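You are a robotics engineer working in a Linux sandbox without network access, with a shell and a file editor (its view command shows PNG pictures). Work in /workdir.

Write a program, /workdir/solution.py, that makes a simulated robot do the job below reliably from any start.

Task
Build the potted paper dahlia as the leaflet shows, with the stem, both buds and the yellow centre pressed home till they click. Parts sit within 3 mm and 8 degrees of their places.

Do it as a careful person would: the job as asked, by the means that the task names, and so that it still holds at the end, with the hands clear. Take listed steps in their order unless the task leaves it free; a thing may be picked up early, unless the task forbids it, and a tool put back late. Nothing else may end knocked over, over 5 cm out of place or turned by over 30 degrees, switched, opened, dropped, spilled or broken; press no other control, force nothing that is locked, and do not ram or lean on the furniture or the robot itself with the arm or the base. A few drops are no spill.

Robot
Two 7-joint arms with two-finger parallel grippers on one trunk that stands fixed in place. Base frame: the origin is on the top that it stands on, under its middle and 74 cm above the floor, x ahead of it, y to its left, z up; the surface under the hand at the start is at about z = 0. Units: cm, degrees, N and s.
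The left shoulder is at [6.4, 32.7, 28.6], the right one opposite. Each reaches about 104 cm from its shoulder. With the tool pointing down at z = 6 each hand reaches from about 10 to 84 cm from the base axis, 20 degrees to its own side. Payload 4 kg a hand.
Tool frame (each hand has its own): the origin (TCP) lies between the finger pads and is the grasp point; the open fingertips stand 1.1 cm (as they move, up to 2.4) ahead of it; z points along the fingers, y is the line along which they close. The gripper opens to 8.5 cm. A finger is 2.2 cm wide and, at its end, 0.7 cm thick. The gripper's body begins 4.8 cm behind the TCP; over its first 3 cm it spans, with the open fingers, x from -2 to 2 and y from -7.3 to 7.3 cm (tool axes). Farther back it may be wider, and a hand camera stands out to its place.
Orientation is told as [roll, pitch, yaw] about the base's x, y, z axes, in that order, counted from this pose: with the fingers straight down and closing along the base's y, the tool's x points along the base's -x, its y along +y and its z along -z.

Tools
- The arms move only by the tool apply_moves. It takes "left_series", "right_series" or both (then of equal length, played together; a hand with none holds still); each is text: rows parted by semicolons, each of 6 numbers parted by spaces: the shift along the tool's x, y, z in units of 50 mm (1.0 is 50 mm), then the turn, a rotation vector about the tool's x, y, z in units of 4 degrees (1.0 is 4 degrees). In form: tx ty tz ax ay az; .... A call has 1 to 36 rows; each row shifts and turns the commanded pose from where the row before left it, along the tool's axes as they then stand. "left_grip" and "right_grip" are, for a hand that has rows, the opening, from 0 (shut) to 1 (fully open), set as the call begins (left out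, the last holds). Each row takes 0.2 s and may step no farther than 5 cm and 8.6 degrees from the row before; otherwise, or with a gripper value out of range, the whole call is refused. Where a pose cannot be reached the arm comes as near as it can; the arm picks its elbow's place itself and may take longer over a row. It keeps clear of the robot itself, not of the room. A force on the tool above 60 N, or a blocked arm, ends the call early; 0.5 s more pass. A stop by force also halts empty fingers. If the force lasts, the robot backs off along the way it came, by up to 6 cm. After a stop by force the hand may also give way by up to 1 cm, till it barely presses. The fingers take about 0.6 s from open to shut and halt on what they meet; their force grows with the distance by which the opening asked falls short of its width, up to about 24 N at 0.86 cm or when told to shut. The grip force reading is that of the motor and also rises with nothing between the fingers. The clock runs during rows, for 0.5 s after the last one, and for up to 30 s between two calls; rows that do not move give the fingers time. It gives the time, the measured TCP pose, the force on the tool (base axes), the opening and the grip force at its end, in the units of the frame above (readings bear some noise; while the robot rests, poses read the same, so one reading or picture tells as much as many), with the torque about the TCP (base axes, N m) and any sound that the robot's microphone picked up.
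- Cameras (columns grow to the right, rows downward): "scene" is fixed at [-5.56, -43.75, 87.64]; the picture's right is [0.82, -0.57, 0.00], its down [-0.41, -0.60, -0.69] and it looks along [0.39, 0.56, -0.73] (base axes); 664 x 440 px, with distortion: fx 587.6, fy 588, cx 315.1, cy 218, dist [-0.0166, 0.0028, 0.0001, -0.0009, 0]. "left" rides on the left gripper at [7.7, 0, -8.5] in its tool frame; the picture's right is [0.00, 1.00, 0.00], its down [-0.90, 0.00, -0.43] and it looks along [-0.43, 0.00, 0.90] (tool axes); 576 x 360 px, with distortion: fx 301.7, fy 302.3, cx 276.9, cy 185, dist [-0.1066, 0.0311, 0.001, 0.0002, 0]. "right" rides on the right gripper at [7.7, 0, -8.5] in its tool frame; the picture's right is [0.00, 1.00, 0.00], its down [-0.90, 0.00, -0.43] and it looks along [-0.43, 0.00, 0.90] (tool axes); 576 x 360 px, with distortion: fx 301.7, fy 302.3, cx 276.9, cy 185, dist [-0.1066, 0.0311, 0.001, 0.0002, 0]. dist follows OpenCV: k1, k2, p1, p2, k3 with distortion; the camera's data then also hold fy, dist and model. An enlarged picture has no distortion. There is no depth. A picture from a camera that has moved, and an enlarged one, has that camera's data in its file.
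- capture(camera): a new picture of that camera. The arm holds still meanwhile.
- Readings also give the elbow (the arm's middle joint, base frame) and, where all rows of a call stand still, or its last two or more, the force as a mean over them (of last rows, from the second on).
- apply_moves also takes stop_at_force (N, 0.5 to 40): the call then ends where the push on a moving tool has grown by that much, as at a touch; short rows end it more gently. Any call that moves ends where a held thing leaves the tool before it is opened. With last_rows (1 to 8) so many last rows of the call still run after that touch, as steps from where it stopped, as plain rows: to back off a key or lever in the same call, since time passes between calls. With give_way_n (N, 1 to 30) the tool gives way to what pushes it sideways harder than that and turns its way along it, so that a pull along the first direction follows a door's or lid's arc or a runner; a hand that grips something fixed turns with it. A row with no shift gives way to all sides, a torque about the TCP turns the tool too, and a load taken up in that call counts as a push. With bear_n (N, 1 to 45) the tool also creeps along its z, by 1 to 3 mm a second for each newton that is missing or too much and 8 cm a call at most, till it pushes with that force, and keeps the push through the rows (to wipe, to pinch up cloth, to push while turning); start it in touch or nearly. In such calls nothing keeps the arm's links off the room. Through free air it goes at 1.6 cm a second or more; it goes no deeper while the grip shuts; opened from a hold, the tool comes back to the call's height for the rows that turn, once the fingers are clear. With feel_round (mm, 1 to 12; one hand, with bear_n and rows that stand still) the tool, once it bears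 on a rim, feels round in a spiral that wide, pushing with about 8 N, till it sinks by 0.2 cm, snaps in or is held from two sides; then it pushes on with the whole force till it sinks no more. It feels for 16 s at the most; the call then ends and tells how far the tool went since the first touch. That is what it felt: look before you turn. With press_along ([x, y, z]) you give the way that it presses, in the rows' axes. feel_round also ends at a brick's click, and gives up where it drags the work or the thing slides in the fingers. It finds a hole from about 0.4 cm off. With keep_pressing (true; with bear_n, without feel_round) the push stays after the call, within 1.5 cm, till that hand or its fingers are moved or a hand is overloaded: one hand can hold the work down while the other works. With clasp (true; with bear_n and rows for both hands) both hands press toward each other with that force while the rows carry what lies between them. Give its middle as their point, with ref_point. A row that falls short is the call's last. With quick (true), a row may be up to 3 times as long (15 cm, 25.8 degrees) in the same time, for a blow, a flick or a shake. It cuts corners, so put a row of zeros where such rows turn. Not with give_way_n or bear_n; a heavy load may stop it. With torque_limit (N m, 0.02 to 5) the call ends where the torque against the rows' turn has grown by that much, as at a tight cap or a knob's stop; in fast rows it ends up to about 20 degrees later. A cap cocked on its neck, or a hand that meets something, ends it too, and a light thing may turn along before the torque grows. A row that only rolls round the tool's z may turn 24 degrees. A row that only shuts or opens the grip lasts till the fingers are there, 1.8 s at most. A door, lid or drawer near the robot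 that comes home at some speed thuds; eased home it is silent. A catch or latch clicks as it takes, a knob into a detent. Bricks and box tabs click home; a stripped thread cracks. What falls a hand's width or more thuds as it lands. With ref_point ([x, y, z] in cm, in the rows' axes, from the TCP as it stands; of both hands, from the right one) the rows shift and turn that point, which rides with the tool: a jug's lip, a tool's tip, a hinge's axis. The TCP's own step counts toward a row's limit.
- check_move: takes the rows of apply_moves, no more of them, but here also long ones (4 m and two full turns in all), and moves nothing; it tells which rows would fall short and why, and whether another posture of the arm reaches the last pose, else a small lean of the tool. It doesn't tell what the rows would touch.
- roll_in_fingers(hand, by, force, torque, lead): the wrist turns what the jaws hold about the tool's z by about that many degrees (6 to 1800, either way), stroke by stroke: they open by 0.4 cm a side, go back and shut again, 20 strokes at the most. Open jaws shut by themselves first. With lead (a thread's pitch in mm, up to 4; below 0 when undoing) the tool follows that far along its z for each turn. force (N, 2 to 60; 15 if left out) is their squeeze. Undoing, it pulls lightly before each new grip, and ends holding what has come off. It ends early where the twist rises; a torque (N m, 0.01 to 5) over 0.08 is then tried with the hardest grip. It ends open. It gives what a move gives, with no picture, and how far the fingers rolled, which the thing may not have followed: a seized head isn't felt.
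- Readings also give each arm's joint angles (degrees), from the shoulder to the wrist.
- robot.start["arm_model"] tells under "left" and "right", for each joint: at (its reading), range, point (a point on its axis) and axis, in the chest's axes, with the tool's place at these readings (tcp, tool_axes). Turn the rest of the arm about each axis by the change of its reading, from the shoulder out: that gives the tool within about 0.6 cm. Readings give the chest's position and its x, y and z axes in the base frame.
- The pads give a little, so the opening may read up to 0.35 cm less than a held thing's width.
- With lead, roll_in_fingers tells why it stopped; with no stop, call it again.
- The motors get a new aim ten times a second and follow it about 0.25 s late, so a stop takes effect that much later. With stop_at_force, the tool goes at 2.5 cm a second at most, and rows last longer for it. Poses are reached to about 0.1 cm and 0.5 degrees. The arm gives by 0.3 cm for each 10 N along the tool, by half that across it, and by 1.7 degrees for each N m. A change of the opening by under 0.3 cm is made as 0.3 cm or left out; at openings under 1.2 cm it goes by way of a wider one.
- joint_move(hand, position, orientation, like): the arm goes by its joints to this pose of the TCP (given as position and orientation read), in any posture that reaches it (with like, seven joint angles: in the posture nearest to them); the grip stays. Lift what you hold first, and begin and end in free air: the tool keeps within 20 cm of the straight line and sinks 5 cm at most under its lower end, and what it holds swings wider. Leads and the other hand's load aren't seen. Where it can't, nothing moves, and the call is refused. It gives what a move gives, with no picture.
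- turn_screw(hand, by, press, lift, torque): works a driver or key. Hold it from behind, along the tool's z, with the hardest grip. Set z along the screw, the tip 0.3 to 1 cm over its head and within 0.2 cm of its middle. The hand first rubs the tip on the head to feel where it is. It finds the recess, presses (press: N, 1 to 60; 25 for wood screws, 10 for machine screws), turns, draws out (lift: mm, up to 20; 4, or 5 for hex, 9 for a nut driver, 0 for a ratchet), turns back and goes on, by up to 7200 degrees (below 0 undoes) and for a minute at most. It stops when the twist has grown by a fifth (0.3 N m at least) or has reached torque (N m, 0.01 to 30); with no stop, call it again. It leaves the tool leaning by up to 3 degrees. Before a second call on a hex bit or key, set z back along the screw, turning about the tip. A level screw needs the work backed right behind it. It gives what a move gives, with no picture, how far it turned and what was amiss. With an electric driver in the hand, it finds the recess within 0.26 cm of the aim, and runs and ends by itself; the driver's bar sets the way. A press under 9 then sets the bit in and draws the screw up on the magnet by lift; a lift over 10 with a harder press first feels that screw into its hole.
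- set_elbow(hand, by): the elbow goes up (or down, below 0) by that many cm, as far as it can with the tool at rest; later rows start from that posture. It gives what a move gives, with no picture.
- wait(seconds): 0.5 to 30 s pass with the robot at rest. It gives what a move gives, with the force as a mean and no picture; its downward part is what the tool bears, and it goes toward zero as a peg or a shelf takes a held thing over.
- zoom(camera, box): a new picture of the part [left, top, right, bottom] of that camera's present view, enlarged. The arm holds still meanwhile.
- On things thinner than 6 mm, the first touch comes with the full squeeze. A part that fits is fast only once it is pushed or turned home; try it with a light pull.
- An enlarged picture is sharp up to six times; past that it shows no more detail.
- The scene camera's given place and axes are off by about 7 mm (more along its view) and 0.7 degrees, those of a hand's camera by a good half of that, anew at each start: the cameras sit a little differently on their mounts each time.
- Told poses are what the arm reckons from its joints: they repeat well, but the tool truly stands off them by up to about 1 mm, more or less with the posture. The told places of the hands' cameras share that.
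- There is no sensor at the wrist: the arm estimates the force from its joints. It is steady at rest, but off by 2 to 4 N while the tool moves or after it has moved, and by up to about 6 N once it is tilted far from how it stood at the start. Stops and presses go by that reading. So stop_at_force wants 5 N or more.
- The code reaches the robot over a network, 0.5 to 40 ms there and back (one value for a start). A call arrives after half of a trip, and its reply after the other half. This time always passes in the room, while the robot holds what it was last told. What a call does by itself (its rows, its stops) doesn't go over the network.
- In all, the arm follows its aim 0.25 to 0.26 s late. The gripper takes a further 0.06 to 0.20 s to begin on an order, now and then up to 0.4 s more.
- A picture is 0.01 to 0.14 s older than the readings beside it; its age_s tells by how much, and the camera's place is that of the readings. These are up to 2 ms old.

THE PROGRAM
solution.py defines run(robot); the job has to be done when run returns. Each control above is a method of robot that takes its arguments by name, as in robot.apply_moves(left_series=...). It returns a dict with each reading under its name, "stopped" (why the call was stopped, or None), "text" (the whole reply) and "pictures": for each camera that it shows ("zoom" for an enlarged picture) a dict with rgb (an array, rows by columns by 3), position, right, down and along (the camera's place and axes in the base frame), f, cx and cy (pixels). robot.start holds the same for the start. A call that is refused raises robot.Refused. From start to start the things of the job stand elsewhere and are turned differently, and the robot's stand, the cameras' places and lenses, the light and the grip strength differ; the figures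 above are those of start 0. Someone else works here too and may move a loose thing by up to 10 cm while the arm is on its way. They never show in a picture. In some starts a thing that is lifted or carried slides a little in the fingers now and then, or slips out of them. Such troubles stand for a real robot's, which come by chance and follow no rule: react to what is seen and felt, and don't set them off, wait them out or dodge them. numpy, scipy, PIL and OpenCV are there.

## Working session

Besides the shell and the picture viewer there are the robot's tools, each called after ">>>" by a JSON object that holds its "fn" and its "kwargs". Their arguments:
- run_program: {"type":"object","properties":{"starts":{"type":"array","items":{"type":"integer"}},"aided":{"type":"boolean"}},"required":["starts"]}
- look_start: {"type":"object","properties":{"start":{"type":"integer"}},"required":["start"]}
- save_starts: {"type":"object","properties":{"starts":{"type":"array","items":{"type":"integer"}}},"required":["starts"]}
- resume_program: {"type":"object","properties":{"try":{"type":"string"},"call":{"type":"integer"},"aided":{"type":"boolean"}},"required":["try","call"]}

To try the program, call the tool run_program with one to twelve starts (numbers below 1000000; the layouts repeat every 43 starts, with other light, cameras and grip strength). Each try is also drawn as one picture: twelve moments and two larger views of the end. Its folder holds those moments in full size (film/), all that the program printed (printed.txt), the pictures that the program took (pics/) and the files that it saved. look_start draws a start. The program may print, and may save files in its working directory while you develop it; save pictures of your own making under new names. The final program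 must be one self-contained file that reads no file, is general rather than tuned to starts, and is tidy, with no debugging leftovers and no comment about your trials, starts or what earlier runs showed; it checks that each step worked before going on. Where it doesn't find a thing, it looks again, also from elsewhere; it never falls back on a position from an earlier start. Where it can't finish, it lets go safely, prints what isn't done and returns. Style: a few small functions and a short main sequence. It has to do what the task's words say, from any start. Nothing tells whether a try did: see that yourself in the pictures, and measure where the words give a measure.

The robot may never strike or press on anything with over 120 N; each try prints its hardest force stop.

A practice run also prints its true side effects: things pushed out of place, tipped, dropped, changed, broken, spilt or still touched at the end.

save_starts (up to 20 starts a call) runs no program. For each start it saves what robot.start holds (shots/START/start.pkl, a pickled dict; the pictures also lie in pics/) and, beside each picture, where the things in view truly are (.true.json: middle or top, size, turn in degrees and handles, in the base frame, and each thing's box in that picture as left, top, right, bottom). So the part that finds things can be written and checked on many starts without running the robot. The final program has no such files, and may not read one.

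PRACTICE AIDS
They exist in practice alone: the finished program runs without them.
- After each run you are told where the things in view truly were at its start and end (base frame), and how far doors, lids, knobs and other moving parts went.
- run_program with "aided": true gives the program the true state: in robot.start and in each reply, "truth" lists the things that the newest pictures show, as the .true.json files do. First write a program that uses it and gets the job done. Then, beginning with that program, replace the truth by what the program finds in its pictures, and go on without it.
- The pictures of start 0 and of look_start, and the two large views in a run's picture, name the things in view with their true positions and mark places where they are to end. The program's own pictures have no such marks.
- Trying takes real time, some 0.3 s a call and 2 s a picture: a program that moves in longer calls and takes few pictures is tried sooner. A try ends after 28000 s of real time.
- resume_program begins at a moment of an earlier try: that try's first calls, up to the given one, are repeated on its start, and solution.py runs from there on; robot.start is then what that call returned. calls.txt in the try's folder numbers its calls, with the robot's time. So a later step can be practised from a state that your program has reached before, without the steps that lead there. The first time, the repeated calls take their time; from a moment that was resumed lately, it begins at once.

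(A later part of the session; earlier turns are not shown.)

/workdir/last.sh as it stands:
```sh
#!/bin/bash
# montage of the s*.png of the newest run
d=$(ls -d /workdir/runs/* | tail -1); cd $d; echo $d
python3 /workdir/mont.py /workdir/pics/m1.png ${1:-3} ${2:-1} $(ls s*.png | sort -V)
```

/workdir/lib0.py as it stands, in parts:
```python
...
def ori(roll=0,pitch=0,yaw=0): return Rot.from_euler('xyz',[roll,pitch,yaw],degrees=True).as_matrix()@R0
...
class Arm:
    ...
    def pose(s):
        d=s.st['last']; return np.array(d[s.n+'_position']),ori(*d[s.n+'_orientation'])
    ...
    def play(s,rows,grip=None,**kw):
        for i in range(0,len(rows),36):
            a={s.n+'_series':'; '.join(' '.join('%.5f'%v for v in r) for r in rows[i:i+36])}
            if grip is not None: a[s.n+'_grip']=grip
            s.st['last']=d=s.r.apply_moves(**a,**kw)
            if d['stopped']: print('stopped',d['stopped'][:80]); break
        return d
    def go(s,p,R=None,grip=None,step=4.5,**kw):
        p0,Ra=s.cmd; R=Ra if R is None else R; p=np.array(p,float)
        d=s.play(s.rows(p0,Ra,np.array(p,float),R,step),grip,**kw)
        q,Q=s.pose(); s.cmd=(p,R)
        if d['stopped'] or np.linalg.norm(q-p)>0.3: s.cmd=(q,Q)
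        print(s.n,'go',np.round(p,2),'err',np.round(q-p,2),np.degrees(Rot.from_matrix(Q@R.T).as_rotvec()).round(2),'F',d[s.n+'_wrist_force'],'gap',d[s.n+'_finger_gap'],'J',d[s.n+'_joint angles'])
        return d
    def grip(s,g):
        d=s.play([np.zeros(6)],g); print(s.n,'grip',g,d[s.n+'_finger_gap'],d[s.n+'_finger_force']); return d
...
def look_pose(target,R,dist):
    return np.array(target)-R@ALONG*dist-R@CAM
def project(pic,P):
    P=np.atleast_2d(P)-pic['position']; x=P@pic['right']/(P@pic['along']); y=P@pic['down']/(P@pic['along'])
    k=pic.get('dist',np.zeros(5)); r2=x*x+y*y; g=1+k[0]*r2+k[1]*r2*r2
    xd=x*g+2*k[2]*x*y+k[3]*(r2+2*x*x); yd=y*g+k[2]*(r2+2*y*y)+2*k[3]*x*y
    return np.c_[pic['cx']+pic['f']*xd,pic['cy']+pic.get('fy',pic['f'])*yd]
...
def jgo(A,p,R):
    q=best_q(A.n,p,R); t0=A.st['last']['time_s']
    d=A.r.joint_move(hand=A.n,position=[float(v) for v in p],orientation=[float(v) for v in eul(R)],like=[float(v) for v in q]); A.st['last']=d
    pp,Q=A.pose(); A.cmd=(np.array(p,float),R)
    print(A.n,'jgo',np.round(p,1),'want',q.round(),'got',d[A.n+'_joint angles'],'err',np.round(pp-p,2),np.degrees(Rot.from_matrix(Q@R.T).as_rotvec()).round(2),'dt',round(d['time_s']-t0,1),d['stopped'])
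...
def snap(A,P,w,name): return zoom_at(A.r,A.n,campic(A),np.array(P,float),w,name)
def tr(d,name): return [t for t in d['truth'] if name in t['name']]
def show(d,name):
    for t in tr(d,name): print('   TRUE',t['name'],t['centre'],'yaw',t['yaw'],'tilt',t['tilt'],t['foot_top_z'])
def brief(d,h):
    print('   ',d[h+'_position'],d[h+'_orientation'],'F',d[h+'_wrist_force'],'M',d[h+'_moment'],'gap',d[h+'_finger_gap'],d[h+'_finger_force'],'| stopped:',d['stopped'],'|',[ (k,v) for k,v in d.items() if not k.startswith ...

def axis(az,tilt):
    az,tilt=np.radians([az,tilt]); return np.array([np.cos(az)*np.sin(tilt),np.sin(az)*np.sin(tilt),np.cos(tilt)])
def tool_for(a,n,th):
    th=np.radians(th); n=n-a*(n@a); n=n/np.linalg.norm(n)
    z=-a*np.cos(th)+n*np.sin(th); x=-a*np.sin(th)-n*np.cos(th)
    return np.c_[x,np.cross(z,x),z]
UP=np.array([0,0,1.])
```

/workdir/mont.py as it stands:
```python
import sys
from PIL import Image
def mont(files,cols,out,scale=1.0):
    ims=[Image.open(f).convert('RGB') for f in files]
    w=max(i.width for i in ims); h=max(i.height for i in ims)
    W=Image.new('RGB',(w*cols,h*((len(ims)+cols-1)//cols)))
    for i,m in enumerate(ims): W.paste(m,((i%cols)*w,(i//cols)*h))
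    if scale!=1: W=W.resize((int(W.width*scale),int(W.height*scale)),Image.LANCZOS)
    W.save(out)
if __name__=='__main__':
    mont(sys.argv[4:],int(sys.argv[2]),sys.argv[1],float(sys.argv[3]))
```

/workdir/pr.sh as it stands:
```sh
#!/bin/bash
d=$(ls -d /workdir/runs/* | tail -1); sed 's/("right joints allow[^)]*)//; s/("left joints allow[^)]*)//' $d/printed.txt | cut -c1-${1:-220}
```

>>> {"fn": "resume_program", "kwargs": {"try": "runs/011_start0", "call": 48, "aided": true}}

```text
start 0: the program ran to its end; ended at 185 s after 65 calls; force stops 1, the hardest at 60 N; side effects: none; picture: runs/014_start0/film.png
truly, at the start (base frame, cm): plaster-filled pot middle [41.1, 15.5, 3.8], turned -81.0 degrees; leaf ring middle [14.5, 50.9, 0.7], turned 18.0 degrees; large petal ring middle [25.0, -5.3, 1.3], turned -87.0 degrees; medium petal ring middle [45.7, 30.7, 1.6], turned -83.0 degrees; small petal ring middle [29.4, 26.1, 1.6], turned 118.0 degrees; dahlia stem middle [48.8, -11.9, 8.6], turned -81.0 degrees; dahlia bud middle [17.6, 8.4, 0.8], turned -126.0 degrees; dahlia bud middle [41.4, -23.4, 0.8], turned -40.0 degrees; dahlia centre middle [53.3, 4.4, 1.0], turned -155.0 degrees; drilled block middle [48.8, -11.9, 1.4], turned -81.0 degrees; leaflet middle [68.5, 19.8, 13.3], turned -84.0 degrees; dye tub middle [74.0, -21.0, 2.7], turned -80.0 degrees; dye tub middle [72.0, -26.5, 2.7], turned -115.0 degrees
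truly, at the end (base frame, cm): plaster-filled pot middle [41.1, 15.5, 3.8], turned -81.0 degrees; leaf ring middle [40.8, 15.8, 15.2], turned 137.0 degrees; large petal ring middle [41.1, 15.4, 17.2], turned -89.0 degrees; medium petal ring middle [41.2, 15.4, 18.8], turned -67.0 degrees; small petal ring middle [41.2, 15.5, 20.2], turned 114.0 degrees; dahlia stem middle [41.1, 15.5, 13.3], turned -81.0 degrees; dahlia bud middle [17.6, 8.4, 0.8], turned -126.0 degrees; dahlia bud middle [41.6, 12.5, 8.8], turned -94.0 degrees; dahlia centre middle [53.3, 4.4, 1.0], turned -155.0 degrees; drilled block middle [48.8, -11.9, 1.4], turned -81.0 degrees
7.4, -0.7, 143.2, 1.1, 9.6, 117.9]
left grip 0 4.53 20.6
left go [29.4  26.1  30.35] err [-0.13 -0.01 -0.08] [-0.07 -0.21  0.1 ] F [-1.7, 0.9, -0.6] gap 4.47 J [16.1, -8.1, -0.1, 114.8, 0.0, 73.2, 118.8]
left go [29.4  26.1  30.35] err [-0.08 -0.04 -0.05] [-0.   -0.14 -0.  ] F [-2.0, 1.2, -0.4] gap 4.47 J [16.1, -8.0, -0.1, 114.7, 0.0, 73.2, 118.8]
left jgo [41.1 15.5 32.3] want [ 26.  12.   0.  90.   0.  78. 109.] got [25.3, 11.5, -1.3, 90.5, 0.3, 77.8, 108.4] err [ 0.02 -0.02  0.03] [-0.07 -0.21 -0.  ] dt 1.9 None
left go [41.1  15.5  25.79] err [-0.01  0.   -0.  ] [-0.07 -0.21 -0.  ] F [0.3, 1.5, -0.4] gap 4.47 J [24.9, 14.2, -1.8, 99.5, 0.5, 66.1, 108.1]
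   TRUE small petal ring [41.1, 15.5, 23.4] yaw 117.0 tilt 1 [21.7, 25.1]
left go [41.1  15.5  25.79] err [-0.02  0.    0.01] [-0.07 -0.21 -0.  ] F [0.3, 1.5, -0.7] gap 4.47 J [24.9, 14.2, -1.8, 99.4, 0.5, 66.2, 108.2]
left go [41.1  15.5  23.29] err [-0.02  0.04 -0.02] [-0.   -0.14 -0.  ] F [-1.6, -0.3, -1.0] gap 4.47 J [24.7, 15.8, -2.0, 102.4, 0.7, 61.7, 108.0]
    [41.08, 15.54, 23.27] [-0.1, -0.1, 45.0] F [-1.6, -0.3, -1.0] M [0.01, -0.28, 0.22] gap 4.47 20.6 | stopped: None | [('time_s', 167.7), ("left joints allow a turn about the tool's z of", [70.0, -350.0]), ('stops so far', '1, the hardest at 60 N')]
   TRUE small petal ring [41.1, 15.5, 20.8] yaw 117.0 tilt 1 [19.1, 22.5]
left grip 0.7558823529411766 6.48 0.0
left go [41.1  15.5  32.29] err [-0.04 -0.04  0.05] [-0.14 -0.28 -0.  ] F [-0.7, 0.0, -0.6] gap 6.48 J [24.2, 11.5, -2.8, 90.5, 0.6, 77.7, 108.0]
   TRUE small petal ring [41.2, 15.5, 20.2] yaw 114.0 tilt 0 [18.6, 21.8]
left jgo [40.  19.9 58. ] want [-66.  12. -60.  73. -46. 103. -94.] got [-62.0, 12.9, -56.1, 71.7, -45.3, 103.3, -93.7] err [ 0.    0.02 -0.03] [ 0.1  -0.23 -0.27] dt 10.8 None
(array([ 40.01, -19.98,  36.02]), array([[-0.99999695, -0.00174228, -0.00174837],
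       [-0.00174533,  0.99999696,  0.00174228],
       [ 0.00174533,  0.00174533, -0.99999695]]))
right go [ 40. -20.  36.] err [ 0.03  0.02 -0.02] [ 0.2  0.1 -0.1] F [0.3, -1.1, -0.4] gap 8.52 J [-7.0, 9.3, -32.9, 88.3, 4.8, 84.0, 63.9]
(array([ 40.03, -19.98,  35.98]), array([[ 0.00174532,  0.99999696, -0.00173923],
       [ 0.99999238, -0.00173923,  0.00349369],
       [ 0.00349065, -0.00174532, -0.99999238]]))
right grip 0.25 2.07 0.1
(array([ 40.02, -19.99,  35.98]), array([[ 0.00174532,  0.99999696, -0.00173923],
       [ 0.99999238, -0.00173923,  0.00349369],
       [ 0.00349065, -0.00174532, -0.99999238]]))
```

```bash
cd /workdir; ./pr.sh 150 | grep -E 'TRUE|Error|left the|stopped'; d=$(ls -d runs/* | tail -1); tail -3 $d/calls.txt; python3 - $d <<'E'
import pickle,numpy as np,cv2,sys
sys.path.insert(0,'/workdir')
from lib0 import *
def rect(name,O,u,v,ext,k,out):
    pic=pickle.load(open(sys.argv[1]+'/'+name+'.pkl','rb'))
    a=np.arange(ext[0],ext[1],1/k);b=np.arange(ext[2],ext[3],1/k)
    A,B=np.meshgrid(a,b);P=np.array(O)+A[...,None]*np.array(u)+B[...,None]*np.array(v)
    uv=project(pic,P.reshape(-1,3)).reshape(*A.shape,2).astype('f4')
    im=cv2.remap(pic['rgb'],uv[...,0],uv[...,1],cv2.INTER_CUBIC)[:,:,::-1].copy()
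    for x in np.arange(ext[0],ext[1],2): cv2.line(im,(int((x-ext[0])*k),0),(int((x-ext[0])*k),im.shape[0]),(255,255,0),1); cv2.putText(im,'%d'%x,(int((x-ext[0])*k)+2,12),0,.45,(0,0,255))
    for x in np.arange(ext[2],ext[3],2): cv2.line(im,(0,int((x-ext[2])*k)),(im.shape[1],int((x-ext[2])*k)),(255,255,0),1); cv2.putText(im,'%d'%x,(2,int((x-ext[2])*k)+12),0,.45,(0,0,255))
    cv2.imwrite('/workdir/pics/'+out,im)
for i in range(3): rect('g%d'%i,[40,-20,36],[-1,0,0],[0,0,-1],[-12,14,-36,4],18,'g%d.png'%i)
E
python3 mont.py pics/m1.png 4 0.85 pics/g0.png pics/g1.png pics/g2.png; python3 mont.py pics/m2.png 2 0.8 $d/s_*.png
```

```text
stopped stopped in row 1 (left hand): the force on the tool changed by as much as was as
   TRUE leaf ring [40.9, 15.7, 22.5] yaw 137.0 tilt 1 [21.8, 23.3]
stopped stopped in row 1 (left hand): the force on the tool changed by as much as was as
    [41.05, 15.31, 24.38] [-0.1, -7.1, 0.1] F [0.5, 0.4, 0.0] M [-0.08, 0.11, 0.03] gap 1.8 23.9 | stopped: stopped in row 1 (left hand): the force on
   TRUE leaf ring [41.1, 15.5, 21.9] yaw 137.0 tilt 1 [21.0, 22.8]
   TRUE leaf ring [41.4, 15.5, 21.6] yaw 129.0 tilt 49 [13.5, 29.8]
stopped stopped in row 1 (right hand): the force on the tool changed by as much as was a
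stopped stopped in row 1 (right hand): the force on the tool passed its limit at 60 N (t
   TRUE large petal ring [41.1, 15.4, 23.2] yaw -88.0 tilt 0 [21.8, 24.6]
    [41.12, 15.57, 22.43] [-0.2, 0.0, 0.1] F [0.0, -3.0, 0.2] M [0.29, 0.0, 0.08] gap 1.8 23.9 | stopped: None | [('time_s', 130.4), , ('stops so far'
   TRUE large petal ring [41.1, 15.4, 20.7] yaw -88.0 tilt 1 [19.2, 22.1]
   TRUE large petal ring [41.1, 15.4, 17.2] yaw -89.0 tilt 0 [15.8, 18.5]
stopped stopped in row 1 (left hand): the force on the tool changed by as much as was as
   TRUE medium petal ring [41.1, 15.4, 23.4] yaw -83.0 tilt 1 [21.8, 25.1]
    [41.12, 15.54, 22.73] [0.1, 0.2, 45.0] F [-0.6, -0.9, 1.9] M [0.02, -0.23, 0.22] gap 1.77 23.6 | stopped: None | [('time_s', 152.1), , ('stops so 
   TRUE medium petal ring [41.1, 15.4, 20.9] yaw -83.0 tilt 1 [19.3, 22.6]
   TRUE medium petal ring [41.2, 15.4, 18.8] yaw -68.0 tilt 0 [17.2, 20.4]
   TRUE small petal ring [41.1, 15.5, 23.4] yaw 117.0 tilt 1 [21.7, 25.1]
    [41.08, 15.54, 23.27] [-0.1, -0.1, 45.0] F [-1.6, -0.3, -1.0] M [0.01, -0.28, 0.22] gap 4.47 20.6 | stopped: None | [('time_s', 167.7), , ('stops 
   TRUE small petal ring [41.1, 15.5, 20.8] yaw 117.0 tilt 1 [19.1, 22.5]
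   TRUE small petal ring [41.2, 15.5, 20.2] yaw 114.0 tilt 0 [18.6, 21.8]
111 183.8 s capture
112 185.1 s apply_moves
113 185.1 s capture
```

View /workdir/pics/m1.png

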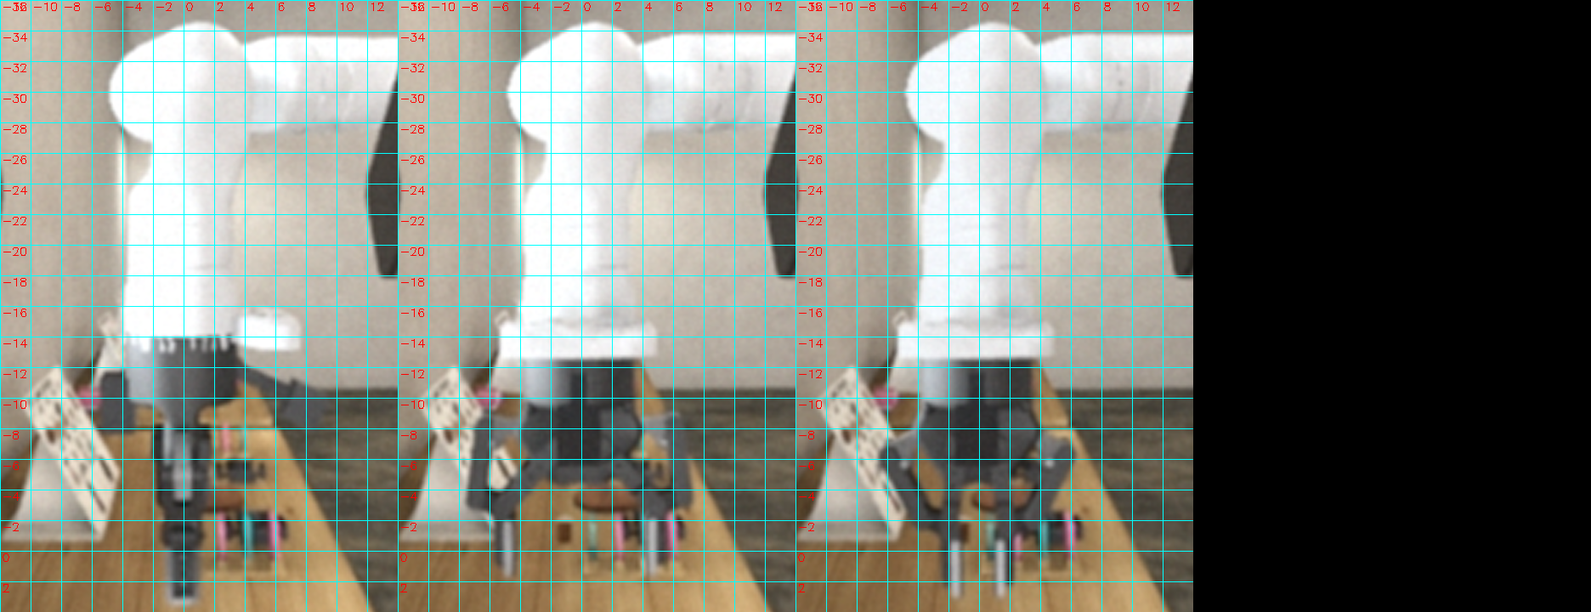

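View /workdir/pics/m2.png

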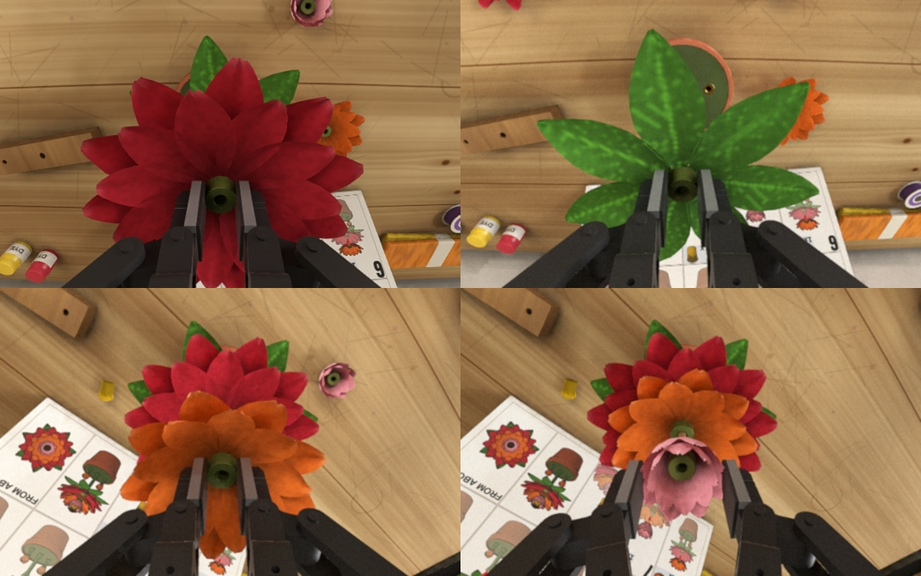

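```bash
cd /workdir; ./pr.sh 230 | sed -n 14,30p; sed -n 62,76p runs/014_start0/calls.txt
```

```text
stopped stopped in row 1 (left hand): the force on the tool changed by as much as was as
left go [41.01 15.3  22.46] err [0.04 0.01 1.92] [-0.1  -0.1   0.09] F [0.5, 0.4, 0.0] gap 1.8 J [25.7, 11.3, -4.2, 106.8, 5.1, 55.8, 147.4]
    [41.05, 15.31, 24.38] [-0.1, -7.1, 0.1] F [0.5, 0.4, 0.0] M [-0.08, 0.11, 0.03] gap 1.8 23.9 | stopped: stopped in row 1 (left hand): the force on the tool changed by as much as was asked; the commanded pose now lies on the ro
   TRUE leaf ring [41.1, 15.5, 21.9] yaw 137.0 tilt 1 [21.0, 22.8]
left grip 0.3323529411764706 2.79 0.0
left go [41.01 15.3  31.46] err [-0.03  0.05  0.04] [ 0.  -0.   0.1] F [-1.0, -0.5, 0.3] gap 2.79 J [25.0, 7.6, -4.9, 97.3, 4.4, 69.0, 148.7]
   TRUE leaf ring [41.4, 15.5, 21.6] yaw 129.0 tilt 49 [13.5, 29.8]
left jgo [35. 40. 36.] want [-14.  -2.   0.  99.   0.  83. 164.] got [0.8, -2.3, 14.3, 99.0, 0.4, 83.4, 163.3] err [-0.04  0.03 -0.01] [-0.22 -0.01  0.1 ] dt 2.4 None
right jgo [25.  -5.3 30.4] want [ 56.   5.  -0. 102.  -0.  73. 124.] got [52.2, 5.0, -3.5, 102.0, 0.4, 73.2, 124.5] err [-0.02 -0.01  0.02] [-0.2  0.1  0.2] dt 3.8 None
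right go [25.   -5.3   5.85] err [ 0.01 -0.01 -0.01] [-0.2  0.1  0.1] F [1.1, -1.2, 0.8] gap 2.37 J [54.3, 29.2, -1.5, 126.0, 1.8, 25.0, 122.9]
stopped stopped in row 1 (right hand): the force on the tool changed by as much as was a
right go [25.   -5.3   2.45] err [0.03 0.03 0.73] [-0.1 -0.   0.2] F [0.6, -1.9, 1.4] gap 2.37 J [54.3, 33.4, -1.5, 127.0, 2.7, 19.7, 122.1]
stopped stopped in row 1 (right hand): the force on the tool passed its limit at 60 N (t
right grip 0 1.8 23.9
right go [25.   -5.3  30.35] err [-0.04  0.    0.01] [ 0.  -0.1  0.1] F [0.9, -0.1, -1.3] gap 1.8 J [49.2, 5.0, -6.9, 102.1, 0.8, 72.9, 123.8]
right go [25.   -5.3  30.35] err [-0.03  0.04 -0.01] [ 0.  -0.2  0.1] F [0.9, -0.4, -1.0] gap 1.8 J [49.2, 5.0, -6.9, 102.1, 0.8, 72.9, 123.8]
right jgo [41.1 15.5 31.5] want [ 54.  43.  -0.  42.  -0.  95. 126.] got [52.9, 43.0, -3.3, 41.6, 2.3, 95.5, 125.0] err [-0.05  0.04 -0.03] [-0.1 -0.   0.1] dt 3.3 None
62 107.2 s apply_moves
63 108.2 s apply_moves
64 109.1 s apply_moves
65 111.5 s joint_move
66 115.3 s joint_move
67 117.1 s apply_moves
68 119.0 s apply_moves
69 120.3 s apply_moves
70 121.2 s apply_moves
71 123.2 s apply_moves
72 123.9 s apply_moves
73 127.2 s joint_move
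74 128.2 s apply_moves
75 128.2 s capture
76 128.9 s apply_moves
```

```bash
cd /workdir; cat > ex.py <<'E'
Z=[np.zeros(6)]
def run(robot):
    st={'last':robot.start}
    L=Arm(robot,'left',st); A=Arm(robot,'right',st)
    brief(robot.start,'right')
    d=A.play(Z*4,bear_n=4,press_along=[0,0,1]); print(d['text'][d['text'].find('right_pos'):]); show(d,'large')
    for i in range(4):
        d=A.play(Z*4,bear_n=4,press_along=[0,0,1]); brief(d,'right'); show(d,'large')
E
cat lib0.py ex.py > solution.py
```

```text
(no output)
```

>>> {"fn": "resume_program", "kwargs": {"try": "runs/014_start0", "call": 68, "aided": true}}

```text
start 0: the program ran to its end; ended at 126 s after 5 calls; force stops 0; side effects: dahlia large is still touched; picture: runs/015_start0/film.png
truly, at the start (base frame, cm): plaster-filled pot middle [41.1, 15.5, 3.8], turned -81.0 degrees; leaf ring middle [14.5, 50.9, 0.7], turned 18.0 degrees; large petal ring middle [25.0, -5.3, 1.3], turned -87.0 degrees; medium petal ring middle [45.7, 30.7, 1.6], turned -83.0 degrees; small petal ring middle [29.4, 26.1, 1.6], turned 118.0 degrees; dahlia stem middle [48.8, -11.9, 8.6], turned -81.0 degrees; dahlia bud middle [17.6, 8.4, 0.8], turned -126.0 degrees; dahlia bud middle [41.4, -23.4, 0.8], turned -40.0 degrees; dahlia centre middle [53.3, 4.4, 1.0], turned -155.0 degrees; drilled block middle [48.8, -11.9, 1.4], turned -81.0 degrees; leaflet middle [68.5, 19.8, 13.3], turned -84.0 degrees; dye tub middle [74.0, -21.0, 2.7], turned -80.0 degrees; dye tub middle [72.0, -26.5, 2.7], turned -115.0 degrees
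truly, at the end (base frame, cm): plaster-filled pot middle [41.1, 15.5, 3.8], turned -81.0 degrees; large petal ring middle [25.0, -5.3, 1.3], turned -88.0 degrees; medium petal ring middle [45.7, 30.7, 1.6], turned -83.0 degrees; small petal ring middle [29.4, 26.1, 1.6], turned 118.0 degrees; dahlia stem middle [41.1, 15.5, 13.3], turned -81.0 degrees; dahlia bud middle [17.6, 8.4, 0.8], turned -126.0 degrees; dahlia bud middle [41.6, 12.5, 8.8], turned -94.0 degrees; dahlia centre middle [53.3, 4.4, 1.0], turned -155.0 degrees; drilled block middle [48.8, -11.9, 1.4], turned -81.0 degrees
 6.46], 'tool_axes': [[-1.0, -0.0015, -0.0013], [-0.0015, 1.0, -0.0007], [0.0013, -0.0007, -1.0]]}, 'right': {'at': [27.86, 25.85, -10.65, 79.77, 4.78, 74.83, 141.3], 'range': [[-175.0, 175.0], [-126.0, 126.0], [-175.0, 175.0], [2.0, 145.0], [-175.0, 175.0], [-117.0, 117.0], [-175.0, 175.0]], 'point': [[6.0, -33.0, -12.83], [6.25, -33.48, 0.0], [14.66, -29.75, 18.94], [22.38, -24.96, 37.92], [37.69, -11.88, 32.51], [45.66, -5.47, 29.74], [45.64, -5.46, 12.99]], 'axis': [[0.0, 0.0, 1.0], [-0.4673, 0.8841, 0.0], [-0.3855, -0.2037, -0.8999], [-0.6062, 0.7912, 0.0806], [-0.753, -0.6036, 0.2619], [-0.6254, 0.7803, 0.0001], [0.0003, 0.0001, 1.0]], 'slides': [False, False, False, False, False, False, False], 'tcp': [45.64, -5.46, -1.21], 'tool_axes': [[-1.0, -0.0003, 0.0003], [-0.0003, 1.0, -0.0001], [-0.0003, -0.0001, -1.0]]}})]
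right_position: [25.02, -5.27, 3.19]
right_orientation: [-0.1, -0.1, 0.1]
right_wrist_force: [0.1, -2.7, 6.0]
right_mean force: [0.36, -2.43, 4.15]
right_moment: [0.2, 0.24, 0.03]
right_finger_gap: 2.37
right_finger_force: 0.0
right_joint angles: [54.3, 33.3, -1.5, 127.1, 2.7, 19.6, 122.1]
right_elbow: [19.91, -14.51, 63.7]
right joints allow a turn about the tool's z of: [360.0, -120.0]
chest position: [0.01, 0.01, 28.58]
chest axes: [[1.0, 0.0, 0.0], [0.0, 1.0, 0.0], [0.0, 0.0, 1.0]]
   TRUE large petal ring [25.0, -5.3, 1.3] yaw -88.0 tilt 0 [0.0, 2.7]
    [25.02, -5.27, 3.19] [-0.1, -0.1, 0.1] F [0.5, -2.3, 3.7] M [0.21, 0.25, 0.0] gap 2.37 0.0 | stopped: None | [('time_s', 121.7), ("right joints allow a turn about the tool's z of", [360.0, -120.0])]
   TRUE large petal ring [25.0, -5.3, 1.3] yaw -88.0 tilt 0 [-0.1, 2.7]
    [25.02, -5.27, 3.19] [-0.1, -0.1, 0.1] F [0.5, -2.3, 3.8] M [0.21, 0.25, 0.02] gap 2.37 0.1 | stopped: None | [('time_s', 123.0), ("right joints allow a turn about the tool's z of", [360.0, -120.0])]
   TRUE large petal ring [25.0, -5.3, 1.3] yaw -88.0 tilt 0 [-0.1, 2.7]
    [25.02, -5.27, 3.19] [-0.1, -0.1, 0.1] F [0.4, -2.4, 3.7] M [0.22, 0.24, 0.01] gap 2.37 0.1 | stopped: None | [('time_s', 124.3), ("right joints allow a turn about the tool's z of", [360.0, -120.0])]
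   TRUE large petal ring [25.0, -5.3, 1.3] yaw -88.0 tilt 0 [-0.1, 2.7]
    [25.02, -5.27, 3.19] [-0.1, -0.1, 0.1] F [0.4, -2.3, 3.7] M [0.21, 0.22, 0.01] gap 2.37 0.1 | stopped: None | [('time_s', 125.6), ("right joints allow a turn about the tool's z of", [360.0, -120.0])]
   TRUE large petal ring [25.0, -5.3, 1.3] yaw -88.0 tilt 0 [-0.1, 2.7]
```

```bash
cd /workdir; sed -i "s/not in('text','truth','pictures','stopped')/not in('text','truth','pictures','stopped','arm_model') and not k.startswith(('stopped in','left j','right j'))/; s/'| stopped:',d\['stopped'\]/'| stopped:',str(d['stopped'])[:110]/; s/print('stopped',d\['stopped'\]\[:80\])/print('stopped',d['stopped'][:(300 if 'limit' in d['stopped'] else 70)])/" lib0.py
cat > ex.py <<'E'
Z=[np.zeros(6)]
def run(robot):
    st={'last':robot.start}
    L=Arm(robot,'left',st); A=Arm(robot,'right',st)
    p,R=A.pose()
    d=A.grip(0); brief(d,'right'); show(d,'large')
    for i,(up,yaw) in enumerate([(0,0),(0,8),(0,16),(0,24),(.08,0),(.08,8),(.08,16),(.08,24),(0,4),(0,12)]):
        A.grip(2.4/8.5); A.cmd=A.pose(); R=ori(0,0,yaw)
        A.go(p+[0,0,1.5],R)
        d=A.go(p-[0,0,1],R,stop_at_force=5)
        if up: A.go(A.cmd[0]+[0,0,up],R)
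        else: A.play(Z*4,bear_n=4)
        z=A.pose()[0][2]
        d=A.grip(0); print('RES',up,yaw,z); brief(d,'right'); show(d,'large')
E
cat lib0.py ex.py > solution.py
```

```text
(no output)
```

>>> {"fn": "resume_program", "kwargs": {"try": "runs/014_start0", "call": 69, "aided": true}}

```text
start 0: the program ran to its end; ended at 183 s after 51 calls; force stops 1, the hardest at 60 N; side effects: dahlia large is still touched; picture: runs/016_start0/film.png
truly, at the start (base frame, cm): plaster-filled pot middle [41.1, 15.5, 3.8], turned -81.0 degrees; leaf ring middle [14.5, 50.9, 0.7], turned 18.0 degrees; large petal ring middle [25.0, -5.3, 1.3], turned -87.0 degrees; medium petal ring middle [45.7, 30.7, 1.6], turned -83.0 degrees; small petal ring middle [29.4, 26.1, 1.6], turned 118.0 degrees; dahlia stem middle [48.8, -11.9, 8.6], turned -81.0 degrees; dahlia bud middle [17.6, 8.4, 0.8], turned -126.0 degrees; dahlia bud middle [41.4, -23.4, 0.8], turned -40.0 degrees; dahlia centre middle [53.3, 4.4, 1.0], turned -155.0 degrees; drilled block middle [48.8, -11.9, 1.4], turned -81.0 degrees; leaflet middle [68.5, 19.8, 13.3], turned -84.0 degrees; dye tub middle [74.0, -21.0, 2.7], turned -80.0 degrees; dye tub middle [72.0, -26.5, 2.7], turned -115.0 degrees
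truly, at the end (base frame, cm): plaster-filled pot middle [41.1, 15.5, 3.8], turned -81.0 degrees; leaf ring middle [41.4, 15.5, 21.6], turned 129.0 degrees; large petal ring middle [25.0, -5.3, 1.3], turned -89.0 degrees; medium petal ring middle [45.7, 30.7, 1.6], turned -83.0 degrees; small petal ring middle [29.4, 26.1, 1.6], turned 118.0 degrees; dahlia stem middle [41.1, 15.5, 13.3], turned -81.0 degrees; dahlia bud middle [17.6, 8.4, 0.8], turned -126.0 degrees; dahlia bud middle [41.6, 12.5, 8.8], turned -94.0 degrees; dahlia centre middle [53.3, 4.4, 1.0], turned -155.0 degrees; drilled block middle [48.8, -11.9, 1.4], turned -81.0 degrees
  [25.02, -5.28, 3.3] [-0.2, 0.1, 16.0] F [-0.2, -1.6, 0.4] M [0.23, 0.05, 0.03] gap 1.77 23.6 | stopped: None | [('time_s', 165.4), ('stops so far', '1, the hardest at 60 N')]
   TRUE large petal ring [25.0, -5.4, 1.4] yaw -88.0 tilt 0 [0.0, 2.7]
right grip 0.2823529411764706 2.43 0.1
right go [25.01 -5.27  4.7 ] err [ 0.05  0.09 -0.04] [ 0.35 -0.28  0.  ] F [1.0, -0.7, -0.5] gap 2.43 J [46.1, 31.8, -12.4, 126.5, 17.1, 22.8, 131.5]
stopped stopped in row 1 (right hand): the force on the tool changed by as muc
right go [25.01 -5.27  2.2 ] err [-0.06 -0.08  1.01] [ 0.17 -0.14 -0.1 ] F [-0.5, -1.8, 2.0] gap 2.43 J [47.1, 33.9, -11.1, 127.2, 18.4, 20.1, 130.3]
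right go [24.95 -5.35  3.29] err [0.06 0.06 0.03] [ 0.21 -0.23 -0.1 ] F [-0.2, -2.1, 0.6] gap 2.43 J [47.0, 33.8, -11.2, 127.1, 18.3, 20.3, 130.3]
right grip 0 1.68 24.2
RES 0.08 24 3.32
    [25.02, -5.27, 3.31] [-0.1, 0.1, 23.9] F [-0.7, -2.2, 0.5] M [0.24, -0.08, -0.02] gap 1.68 24.2 | stopped: None | [('time_s', 170.8), ('stops so far', '1, the hardest at 60 N')]
   TRUE large petal ring [25.0, -5.4, 1.3] yaw -88.0 tilt 0 [0.0, 2.7]
right grip 0.2823529411764706 2.4 0.1
right go [25.01 -5.27  4.7 ] err [0.   0.02 0.01] [0.49 0.14 0.1 ] F [-1.8, -2.3, -0.1] gap 2.4 J [48.5, 31.3, -8.7, 126.7, 10.8, 22.4, 118.1]
stopped stopped in row 1 (right hand): the force on the tool changed by as muc
right go [25.01 -5.27  2.2 ] err [ 0.   -0.01  1.01] [0.49 0.14 0.1 ] F [-1.9, -0.6, 1.4] gap 2.4 J [49.2, 33.6, -7.8, 127.3, 11.9, 19.4, 117.3]
right grip 0 1.8 24.1
RES 0 4 3.21
    [25.03, -5.24, 3.19] [0.1, 0.3, 4.1] F [-2.3, -0.8, 3.5] M [0.04, -0.18, 0.07] gap 1.8 24.1 | stopped: None | [('time_s', 176.8), ('stops so far', '1, the hardest at 60 N')]
   TRUE large petal ring [25.0, -5.3, 1.3] yaw -88.0 tilt 0 [-0.1, 2.8]
right grip 0.2823529411764706 2.37 0.0
right go [25.01 -5.27  4.7 ] err [ 0.04  0.   -0.09] [ 0.16 -0.27 -0.1 ] F [-0.6, -1.8, -1.2] gap 2.4 J [47.6, 31.6, -10.5, 126.6, 14.7, 22.5, 121.8]
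stopped stopped in row 1 (right hand): the force on the tool changed by as muc
right go [25.01 -5.27  2.2 ] err [-0.1   0.01  1.01] [ 0.14 -0.17 -0.1 ] F [-1.3, -2.3, 0.4] gap 2.4 J [48.6, 33.8, -9.4, 127.2, 15.7, 19.9, 120.7]
right grip 0 1.77 23.4
RES 0 12 3.19
    [25.0, -5.26, 3.13] [0.2, -0.4, 11.9] F [-1.2, -1.8, 2.5] M [0.21, -0.01, 0.0] gap 1.77 23.4 | stopped: None | [('time_s', 182.8), ('stops so far', '1, the hardest at 60 N')]
   TRUE large petal ring [25.0, -5.3, 1.3] yaw -89.0 tilt 0 [-0.1, 2.7]
```

```bash
cd /workdir; ./pr.sh 330 | grep -v -E '^right go|changed by|^right grip'
```

```text
stopped stopped in row 1 (right hand): the force on the tool passed its limit at 60 N (the readings are from after the stop); the commanded pose is now the measured one
    [25.02, -5.27, 3.15] [0.0, -0.2, 0.1] F [1.4, -1.3, 0.8] M [0.1, 0.37, -0.09] gap 1.8 23.8 | stopped: stopped in row 1 (right hand): the force on the tool passed its limit at 60 N (the readings are from after the | [('time_s', 121.2), ('stops so far', '1, the hardest at 60 N')]
   TRUE large petal ring [25.0, -5.4, 1.3] yaw -88.0 tilt 0 [-0.1, 2.7]
RES 0 0 3.2
    [25.05, -5.22, 3.17] [0.0, -0.2, 0.1] F [0.4, 0.2, 2.4] M [0.0, 0.11, 0.01] gap 1.8 23.8 | stopped: None | [('time_s', 126.6), ('stops so far', '1, the hardest at 60 N')]
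   TRUE large petal ring [25.0, -5.3, 1.3] yaw -88.0 tilt 0 [0.0, 2.7]
RES 0 8 3.18
    [25.06, -5.24, 3.14] [-0.1, 0.2, 8.0] F [0.2, 0.0, 3.4] M [-0.01, 0.13, 0.03] gap 1.8 23.5 | stopped: None | [('time_s', 137.0), ('stops so far', '1, the hardest at 60 N')]
   TRUE large petal ring [25.0, -5.4, 1.3] yaw -88.0 tilt 0 [-0.1, 2.8]
RES 0 16 3.2
    [25.01, -5.29, 3.15] [0.1, 0.0, 15.7] F [0.1, -1.6, 2.8] M [0.13, 0.09, 0.15] gap 1.77 23.9 | stopped: None | [('time_s', 143.0), ('stops so far', '1, the hardest at 60 N')]
   TRUE large petal ring [25.0, -5.4, 1.3] yaw -88.0 tilt 0 [0.0, 2.7]
RES 0 24 3.19
    [25.05, -5.27, 3.19] [0.0, 0.1, 24.2] F [0.4, 0.2, 1.9] M [-0.03, 0.21, 0.01] gap 1.68 23.0 | stopped: None | [('time_s', 149.8), ('stops so far', '1, the hardest at 60 N')]
   TRUE large petal ring [25.1, -5.4, 1.3] yaw -87.0 tilt 0 [0.0, 2.7]
RES 0.08 0 3.28
    [24.98, -5.25, 3.27] [0.0, 0.0, 0.0] F [-0.9, -1.8, -1.3] M [0.33, 0.04, 0.04] gap 1.8 23.7 | stopped: None | [('time_s', 155.6), ('stops so far', '1, the hardest at 60 N')]
   TRUE large petal ring [25.0, -5.4, 1.4] yaw -87.0 tilt 0 [0.0, 2.7]
RES 0.08 8 3.31
    [25.0, -5.31, 3.3] [0.1, -0.1, 8.0] F [-1.0, -1.2, -0.5] M [0.16, -0.02, -0.1] gap 1.8 24.0 | stopped: None | [('time_s', 160.4), ('stops so far', '1, the hardest at 60 N')]
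   TRUE large petal ring [25.0, -5.4, 1.4] yaw -87.0 tilt 0 [0.0, 2.7]
RES 0.08 16 3.31
    [25.02, -5.28, 3.3] [-0.2, 0.1, 16.0] F [-0.2, -1.6, 0.4] M [0.23, 0.05, 0.03] gap 1.77 23.6 | stopped: None | [('time_s', 165.4), ('stops so far', '1, the hardest at 60 N')]
   TRUE large petal ring [25.0, -5.4, 1.4] yaw -88.0 tilt 0 [0.0, 2.7]
RES 0.08 24 3.32
    [25.02, -5.27, 3.31] [-0.1, 0.1, 23.9] F [-0.7, -2.2, 0.5] M [0.24, -0.08, -0.02] gap 1.68 24.2 | stopped: None | [('time_s', 170.8), ('stops so far', '1, the hardest at 60 N')]
   TRUE large petal ring [25.0, -5.4, 1.3] yaw -88.0 tilt 0 [0.0, 2.7]
RES 0 4 3.21
    [25.03, -5.24, 3.19] [0.1, 0.3, 4.1] F [-2.3, -0.8, 3.5] M [0.04, -0.18, 0.07] gap 1.8 24.1 | stopped: None | [('time_s', 176.8), ('stops so far', '1, the hardest at 60 N')]
   TRUE large petal ring [25.0, -5.3, 1.3] yaw -88.0 tilt 0 [-0.1, 2.8]
RES 0 12 3.19
    [25.0, -5.26, 3.13] [0.2, -0.4, 11.9] F [-1.2, -1.8, 2.5] M [0.21, -0.01, 0.0] gap 1.77 23.4 | stopped: None | [('time_s', 182.8), ('stops so far', '1, the hardest at 60 N')]
   TRUE large petal ring [25.0, -5.3, 1.3] yaw -89.0 tilt 0 [-0.1, 2.7]
```

```bash
cd /workdir; cat > ex.py <<'E'
Z=[np.zeros(6)]
def run(robot):
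    st={'last':robot.start}
    L=Arm(robot,'left',st); A=Arm(robot,'right',st)
    Rl=ori(0,-45,-90); jgo(L,look_pose([41.1,15.5,23],Rl,34),Rl)
    a=axis(25,84); g=np.array([53.3,4.4,1.0])+a*0.9
    R=tool_for(a,-UP,62); off=np.array([-0.45,0,1.8]); p=g-R@off
    jgo(A,p+[-8,0,28],R); A.go(p+[0,0,5],R,grip=0.45); A.go(p,R,stop_at_force=6)
    d=snap(A,g-a,220,'s0'); show(d,'centre')
    d=A.grip(0); brief(d,'right')
    d=snap(A,g-a,220,'s1'); show(d,'centre')
    A.go(p+[-8,0,28],R)
    d=snap(A,g-a+[-8,0,28],220,'s2'); show(d,'centre')
    top=np.array([41.1,15.5,21.3])
    R=tool_for(UP,axis(90,90),62); g=top+[0,0,2.3]; p=g-R@off
    jgo(A,p+[0,0,10],R); A.go(p+[0,0,1],R)
    d=snap(A,top+[0,0,1.5],250,'s3'); show(d,'centre'); t=tr(d,'centre')[0]
    p=p+[41.1-t['centre'][0],15.5-t['centre'][1],0];A.go(p+[0,0,1],R)
    d=snap(L,top+[0,0,1.5],100,'s4'); show(d,'centre')
    d=A.go(p-[0,0,2.2],R,stop_at_force=5); brief(d,'right')
    d=snap(L,top+[0,0,1.5],100,'s5'); show(d,'centre')
    d=A.grip(0.4); brief(d,'right')
    A.cmd=A.pose(); A.go(A.cmd[0]+[0,0,10])
    d=snap(L,top+[0,0,1.5],100,'s6'); show(d,'centre'); show(d,'ring')
    R=ori(0,0,20); jgo(A,top+[0,0,10],R); A.go(top+[0,0,5.5],R,grip=0)
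    d=A.go(top+[0,0,2],R,stop_at_force=5); brief(d,'right'); show(d,'centre')
    for f in (8,12,16,20,25,30):
        d=A.play(Z*8,bear_n=f); brief(d,'right'); show(d,'centre')
        if 'heard' in d: break
    d=snap(L,top+[0,0,1.5],100,'s7')
    d=A.play(Z*8,bear_n=1); brief(d,'right');A.cmd=A.pose()
    A.go(A.cmd[0]+[0,0,8])
    d=snap(L,top+[0,0,0],200,'s8'); show(d,'centre'); show(d,'ring'); show(d,'stem')
E
cat lib0.py ex.py > solution.py
```

```text
(no output)
```

>>> {"fn": "resume_program", "kwargs": {"try": "runs/014_start0", "call": 113, "aided": true}}

```text
start 0: the program crashed; ended at 188 s after 2 calls; force stops 1, the hardest at 60 N; side effects: none; picture: runs/017_start0/film.png
truly, at the start (base frame, cm): plaster-filled pot middle [41.1, 15.5, 3.8], turned -81.0 degrees; leaf ring middle [14.5, 50.9, 0.7], turned 18.0 degrees; large petal ring middle [25.0, -5.3, 1.3], turned -87.0 degrees; medium petal ring middle [45.7, 30.7, 1.6], turned -83.0 degrees; small petal ring middle [29.4, 26.1, 1.6], turned 118.0 degrees; dahlia stem middle [48.8, -11.9, 8.6], turned -81.0 degrees; dahlia bud middle [17.6, 8.4, 0.8], turned -126.0 degrees; dahlia bud middle [41.4, -23.4, 0.8], turned -40.0 degrees; dahlia centre middle [53.3, 4.4, 1.0], turned -155.0 degrees; drilled block middle [48.8, -11.9, 1.4], turned -81.0 degrees; leaflet middle [68.5, 19.8, 13.3], turned -84.0 degrees; dye tub middle [74.0, -21.0, 2.7], turned -80.0 degrees; dye tub middle [72.0, -26.5, 2.7], turned -115.0 degrees
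truly, at the end (base frame, cm): plaster-filled pot middle [41.1, 15.5, 3.8], turned -81.0 degrees; leaf ring middle [40.8, 15.7, 15.2], turned 137.0 degrees; large petal ring middle [41.1, 15.4, 17.2], turned -84.0 degrees; medium petal ring middle [41.1, 15.4, 18.8], turned -84.0 degrees; small petal ring middle [41.2, 15.5, 20.2], turned 113.0 degrees; dahlia stem middle [41.1, 15.5, 13.3], turned -81.0 degrees; dahlia bud middle [17.6, 8.4, 0.8], turned -126.0 degrees; dahlia bud middle [41.6, 12.5, 8.8], turned -94.0 degrees; dahlia centre middle [53.3, 4.4, 1.0], turned -155.0 degrees; drilled block middle [48.8, -11.9, 1.4], turned -81.0 degrees; leaflet middle [68.5, 19.8, 13.3], turned -84.0 degrees
left jgo [41.1 36.1 33.8] want [-50.  21. -20.  94. -31.  92. -54.] got [-48.8, 21.0, -18.2, 93.3, -31.3, 92.0, -53.7] err [-0.01  0.06 -0.01] [ 0.   -0.07  0.17] dt 2.7 None
Traceback (most recent call last):
  File "solution.py", line 109, in run
    jgo(A,p+[-8,0,28],R); A.go(p+[0,0,5],R,grip=0.45); A.go(p,R,stop_at_force=6)
    ~~~^^^^^^^^^^^^^^^^^
  File "solution.py", line 78, in jgo
    d=A.r.joint_move(hand=A.n,position=[float(v) for v in p],orientation=[float(v) for v in eul(R)],like=[float(v) for v in q]); A.st['last']=d
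Refused: it found no way there; nothing moved
```

```bash
cd /workdir; ./last.sh 3; ./pr.sh 150 | head -24
```

```text
/workdir/runs/017_start0
left jgo [41.1 36.1 33.8] want [-50.  21. -20.  94. -31.  92. -54.] got [-48.8, 21.0, -18.2, 93.3, -31.3, 92.0, -53.7] err [-0.01  0.06 -0.01] [ 0.   
Traceback (most recent call last):
  File "solution.py", line 109, in run
    jgo(A,p+[-8,0,28],R); A.go(p+[0,0,5],R,grip=0.45); A.go(p,R,stop_at_force=6)
    ~~~^^^^^^^^^^^^^^^^^
  File "solution.py", line 78, in jgo
    d=A.r.joint_move(hand=A.n,position=[float(v) for v in p],orientation=[float(v) for v in eul(R)],like=[float(v) for v in q]); A.st['last']=d
Refused: it found no way there; nothing movedls: cannot access 's*.png': No such file or directory
Traceback (most recent call last):
  File "/workdir/mont.py", line 11, in <module>
    mont(sys.argv[4:],int(sys.argv[2]),sys.argv[1],float(sys.argv[3]))
    ~~~~^^^^^^^^^^^^^^^^^^^^^^^^^^^^^^^^^^^^^^^^^^^^^^^^^^^^^^^^^^^^^^
  File "/workdir/mont.py", line 5, in mont
    w=max(i.width for i in ims); h=max(i.height for i in ims)
ValueError: max() iterable argument is empty
```

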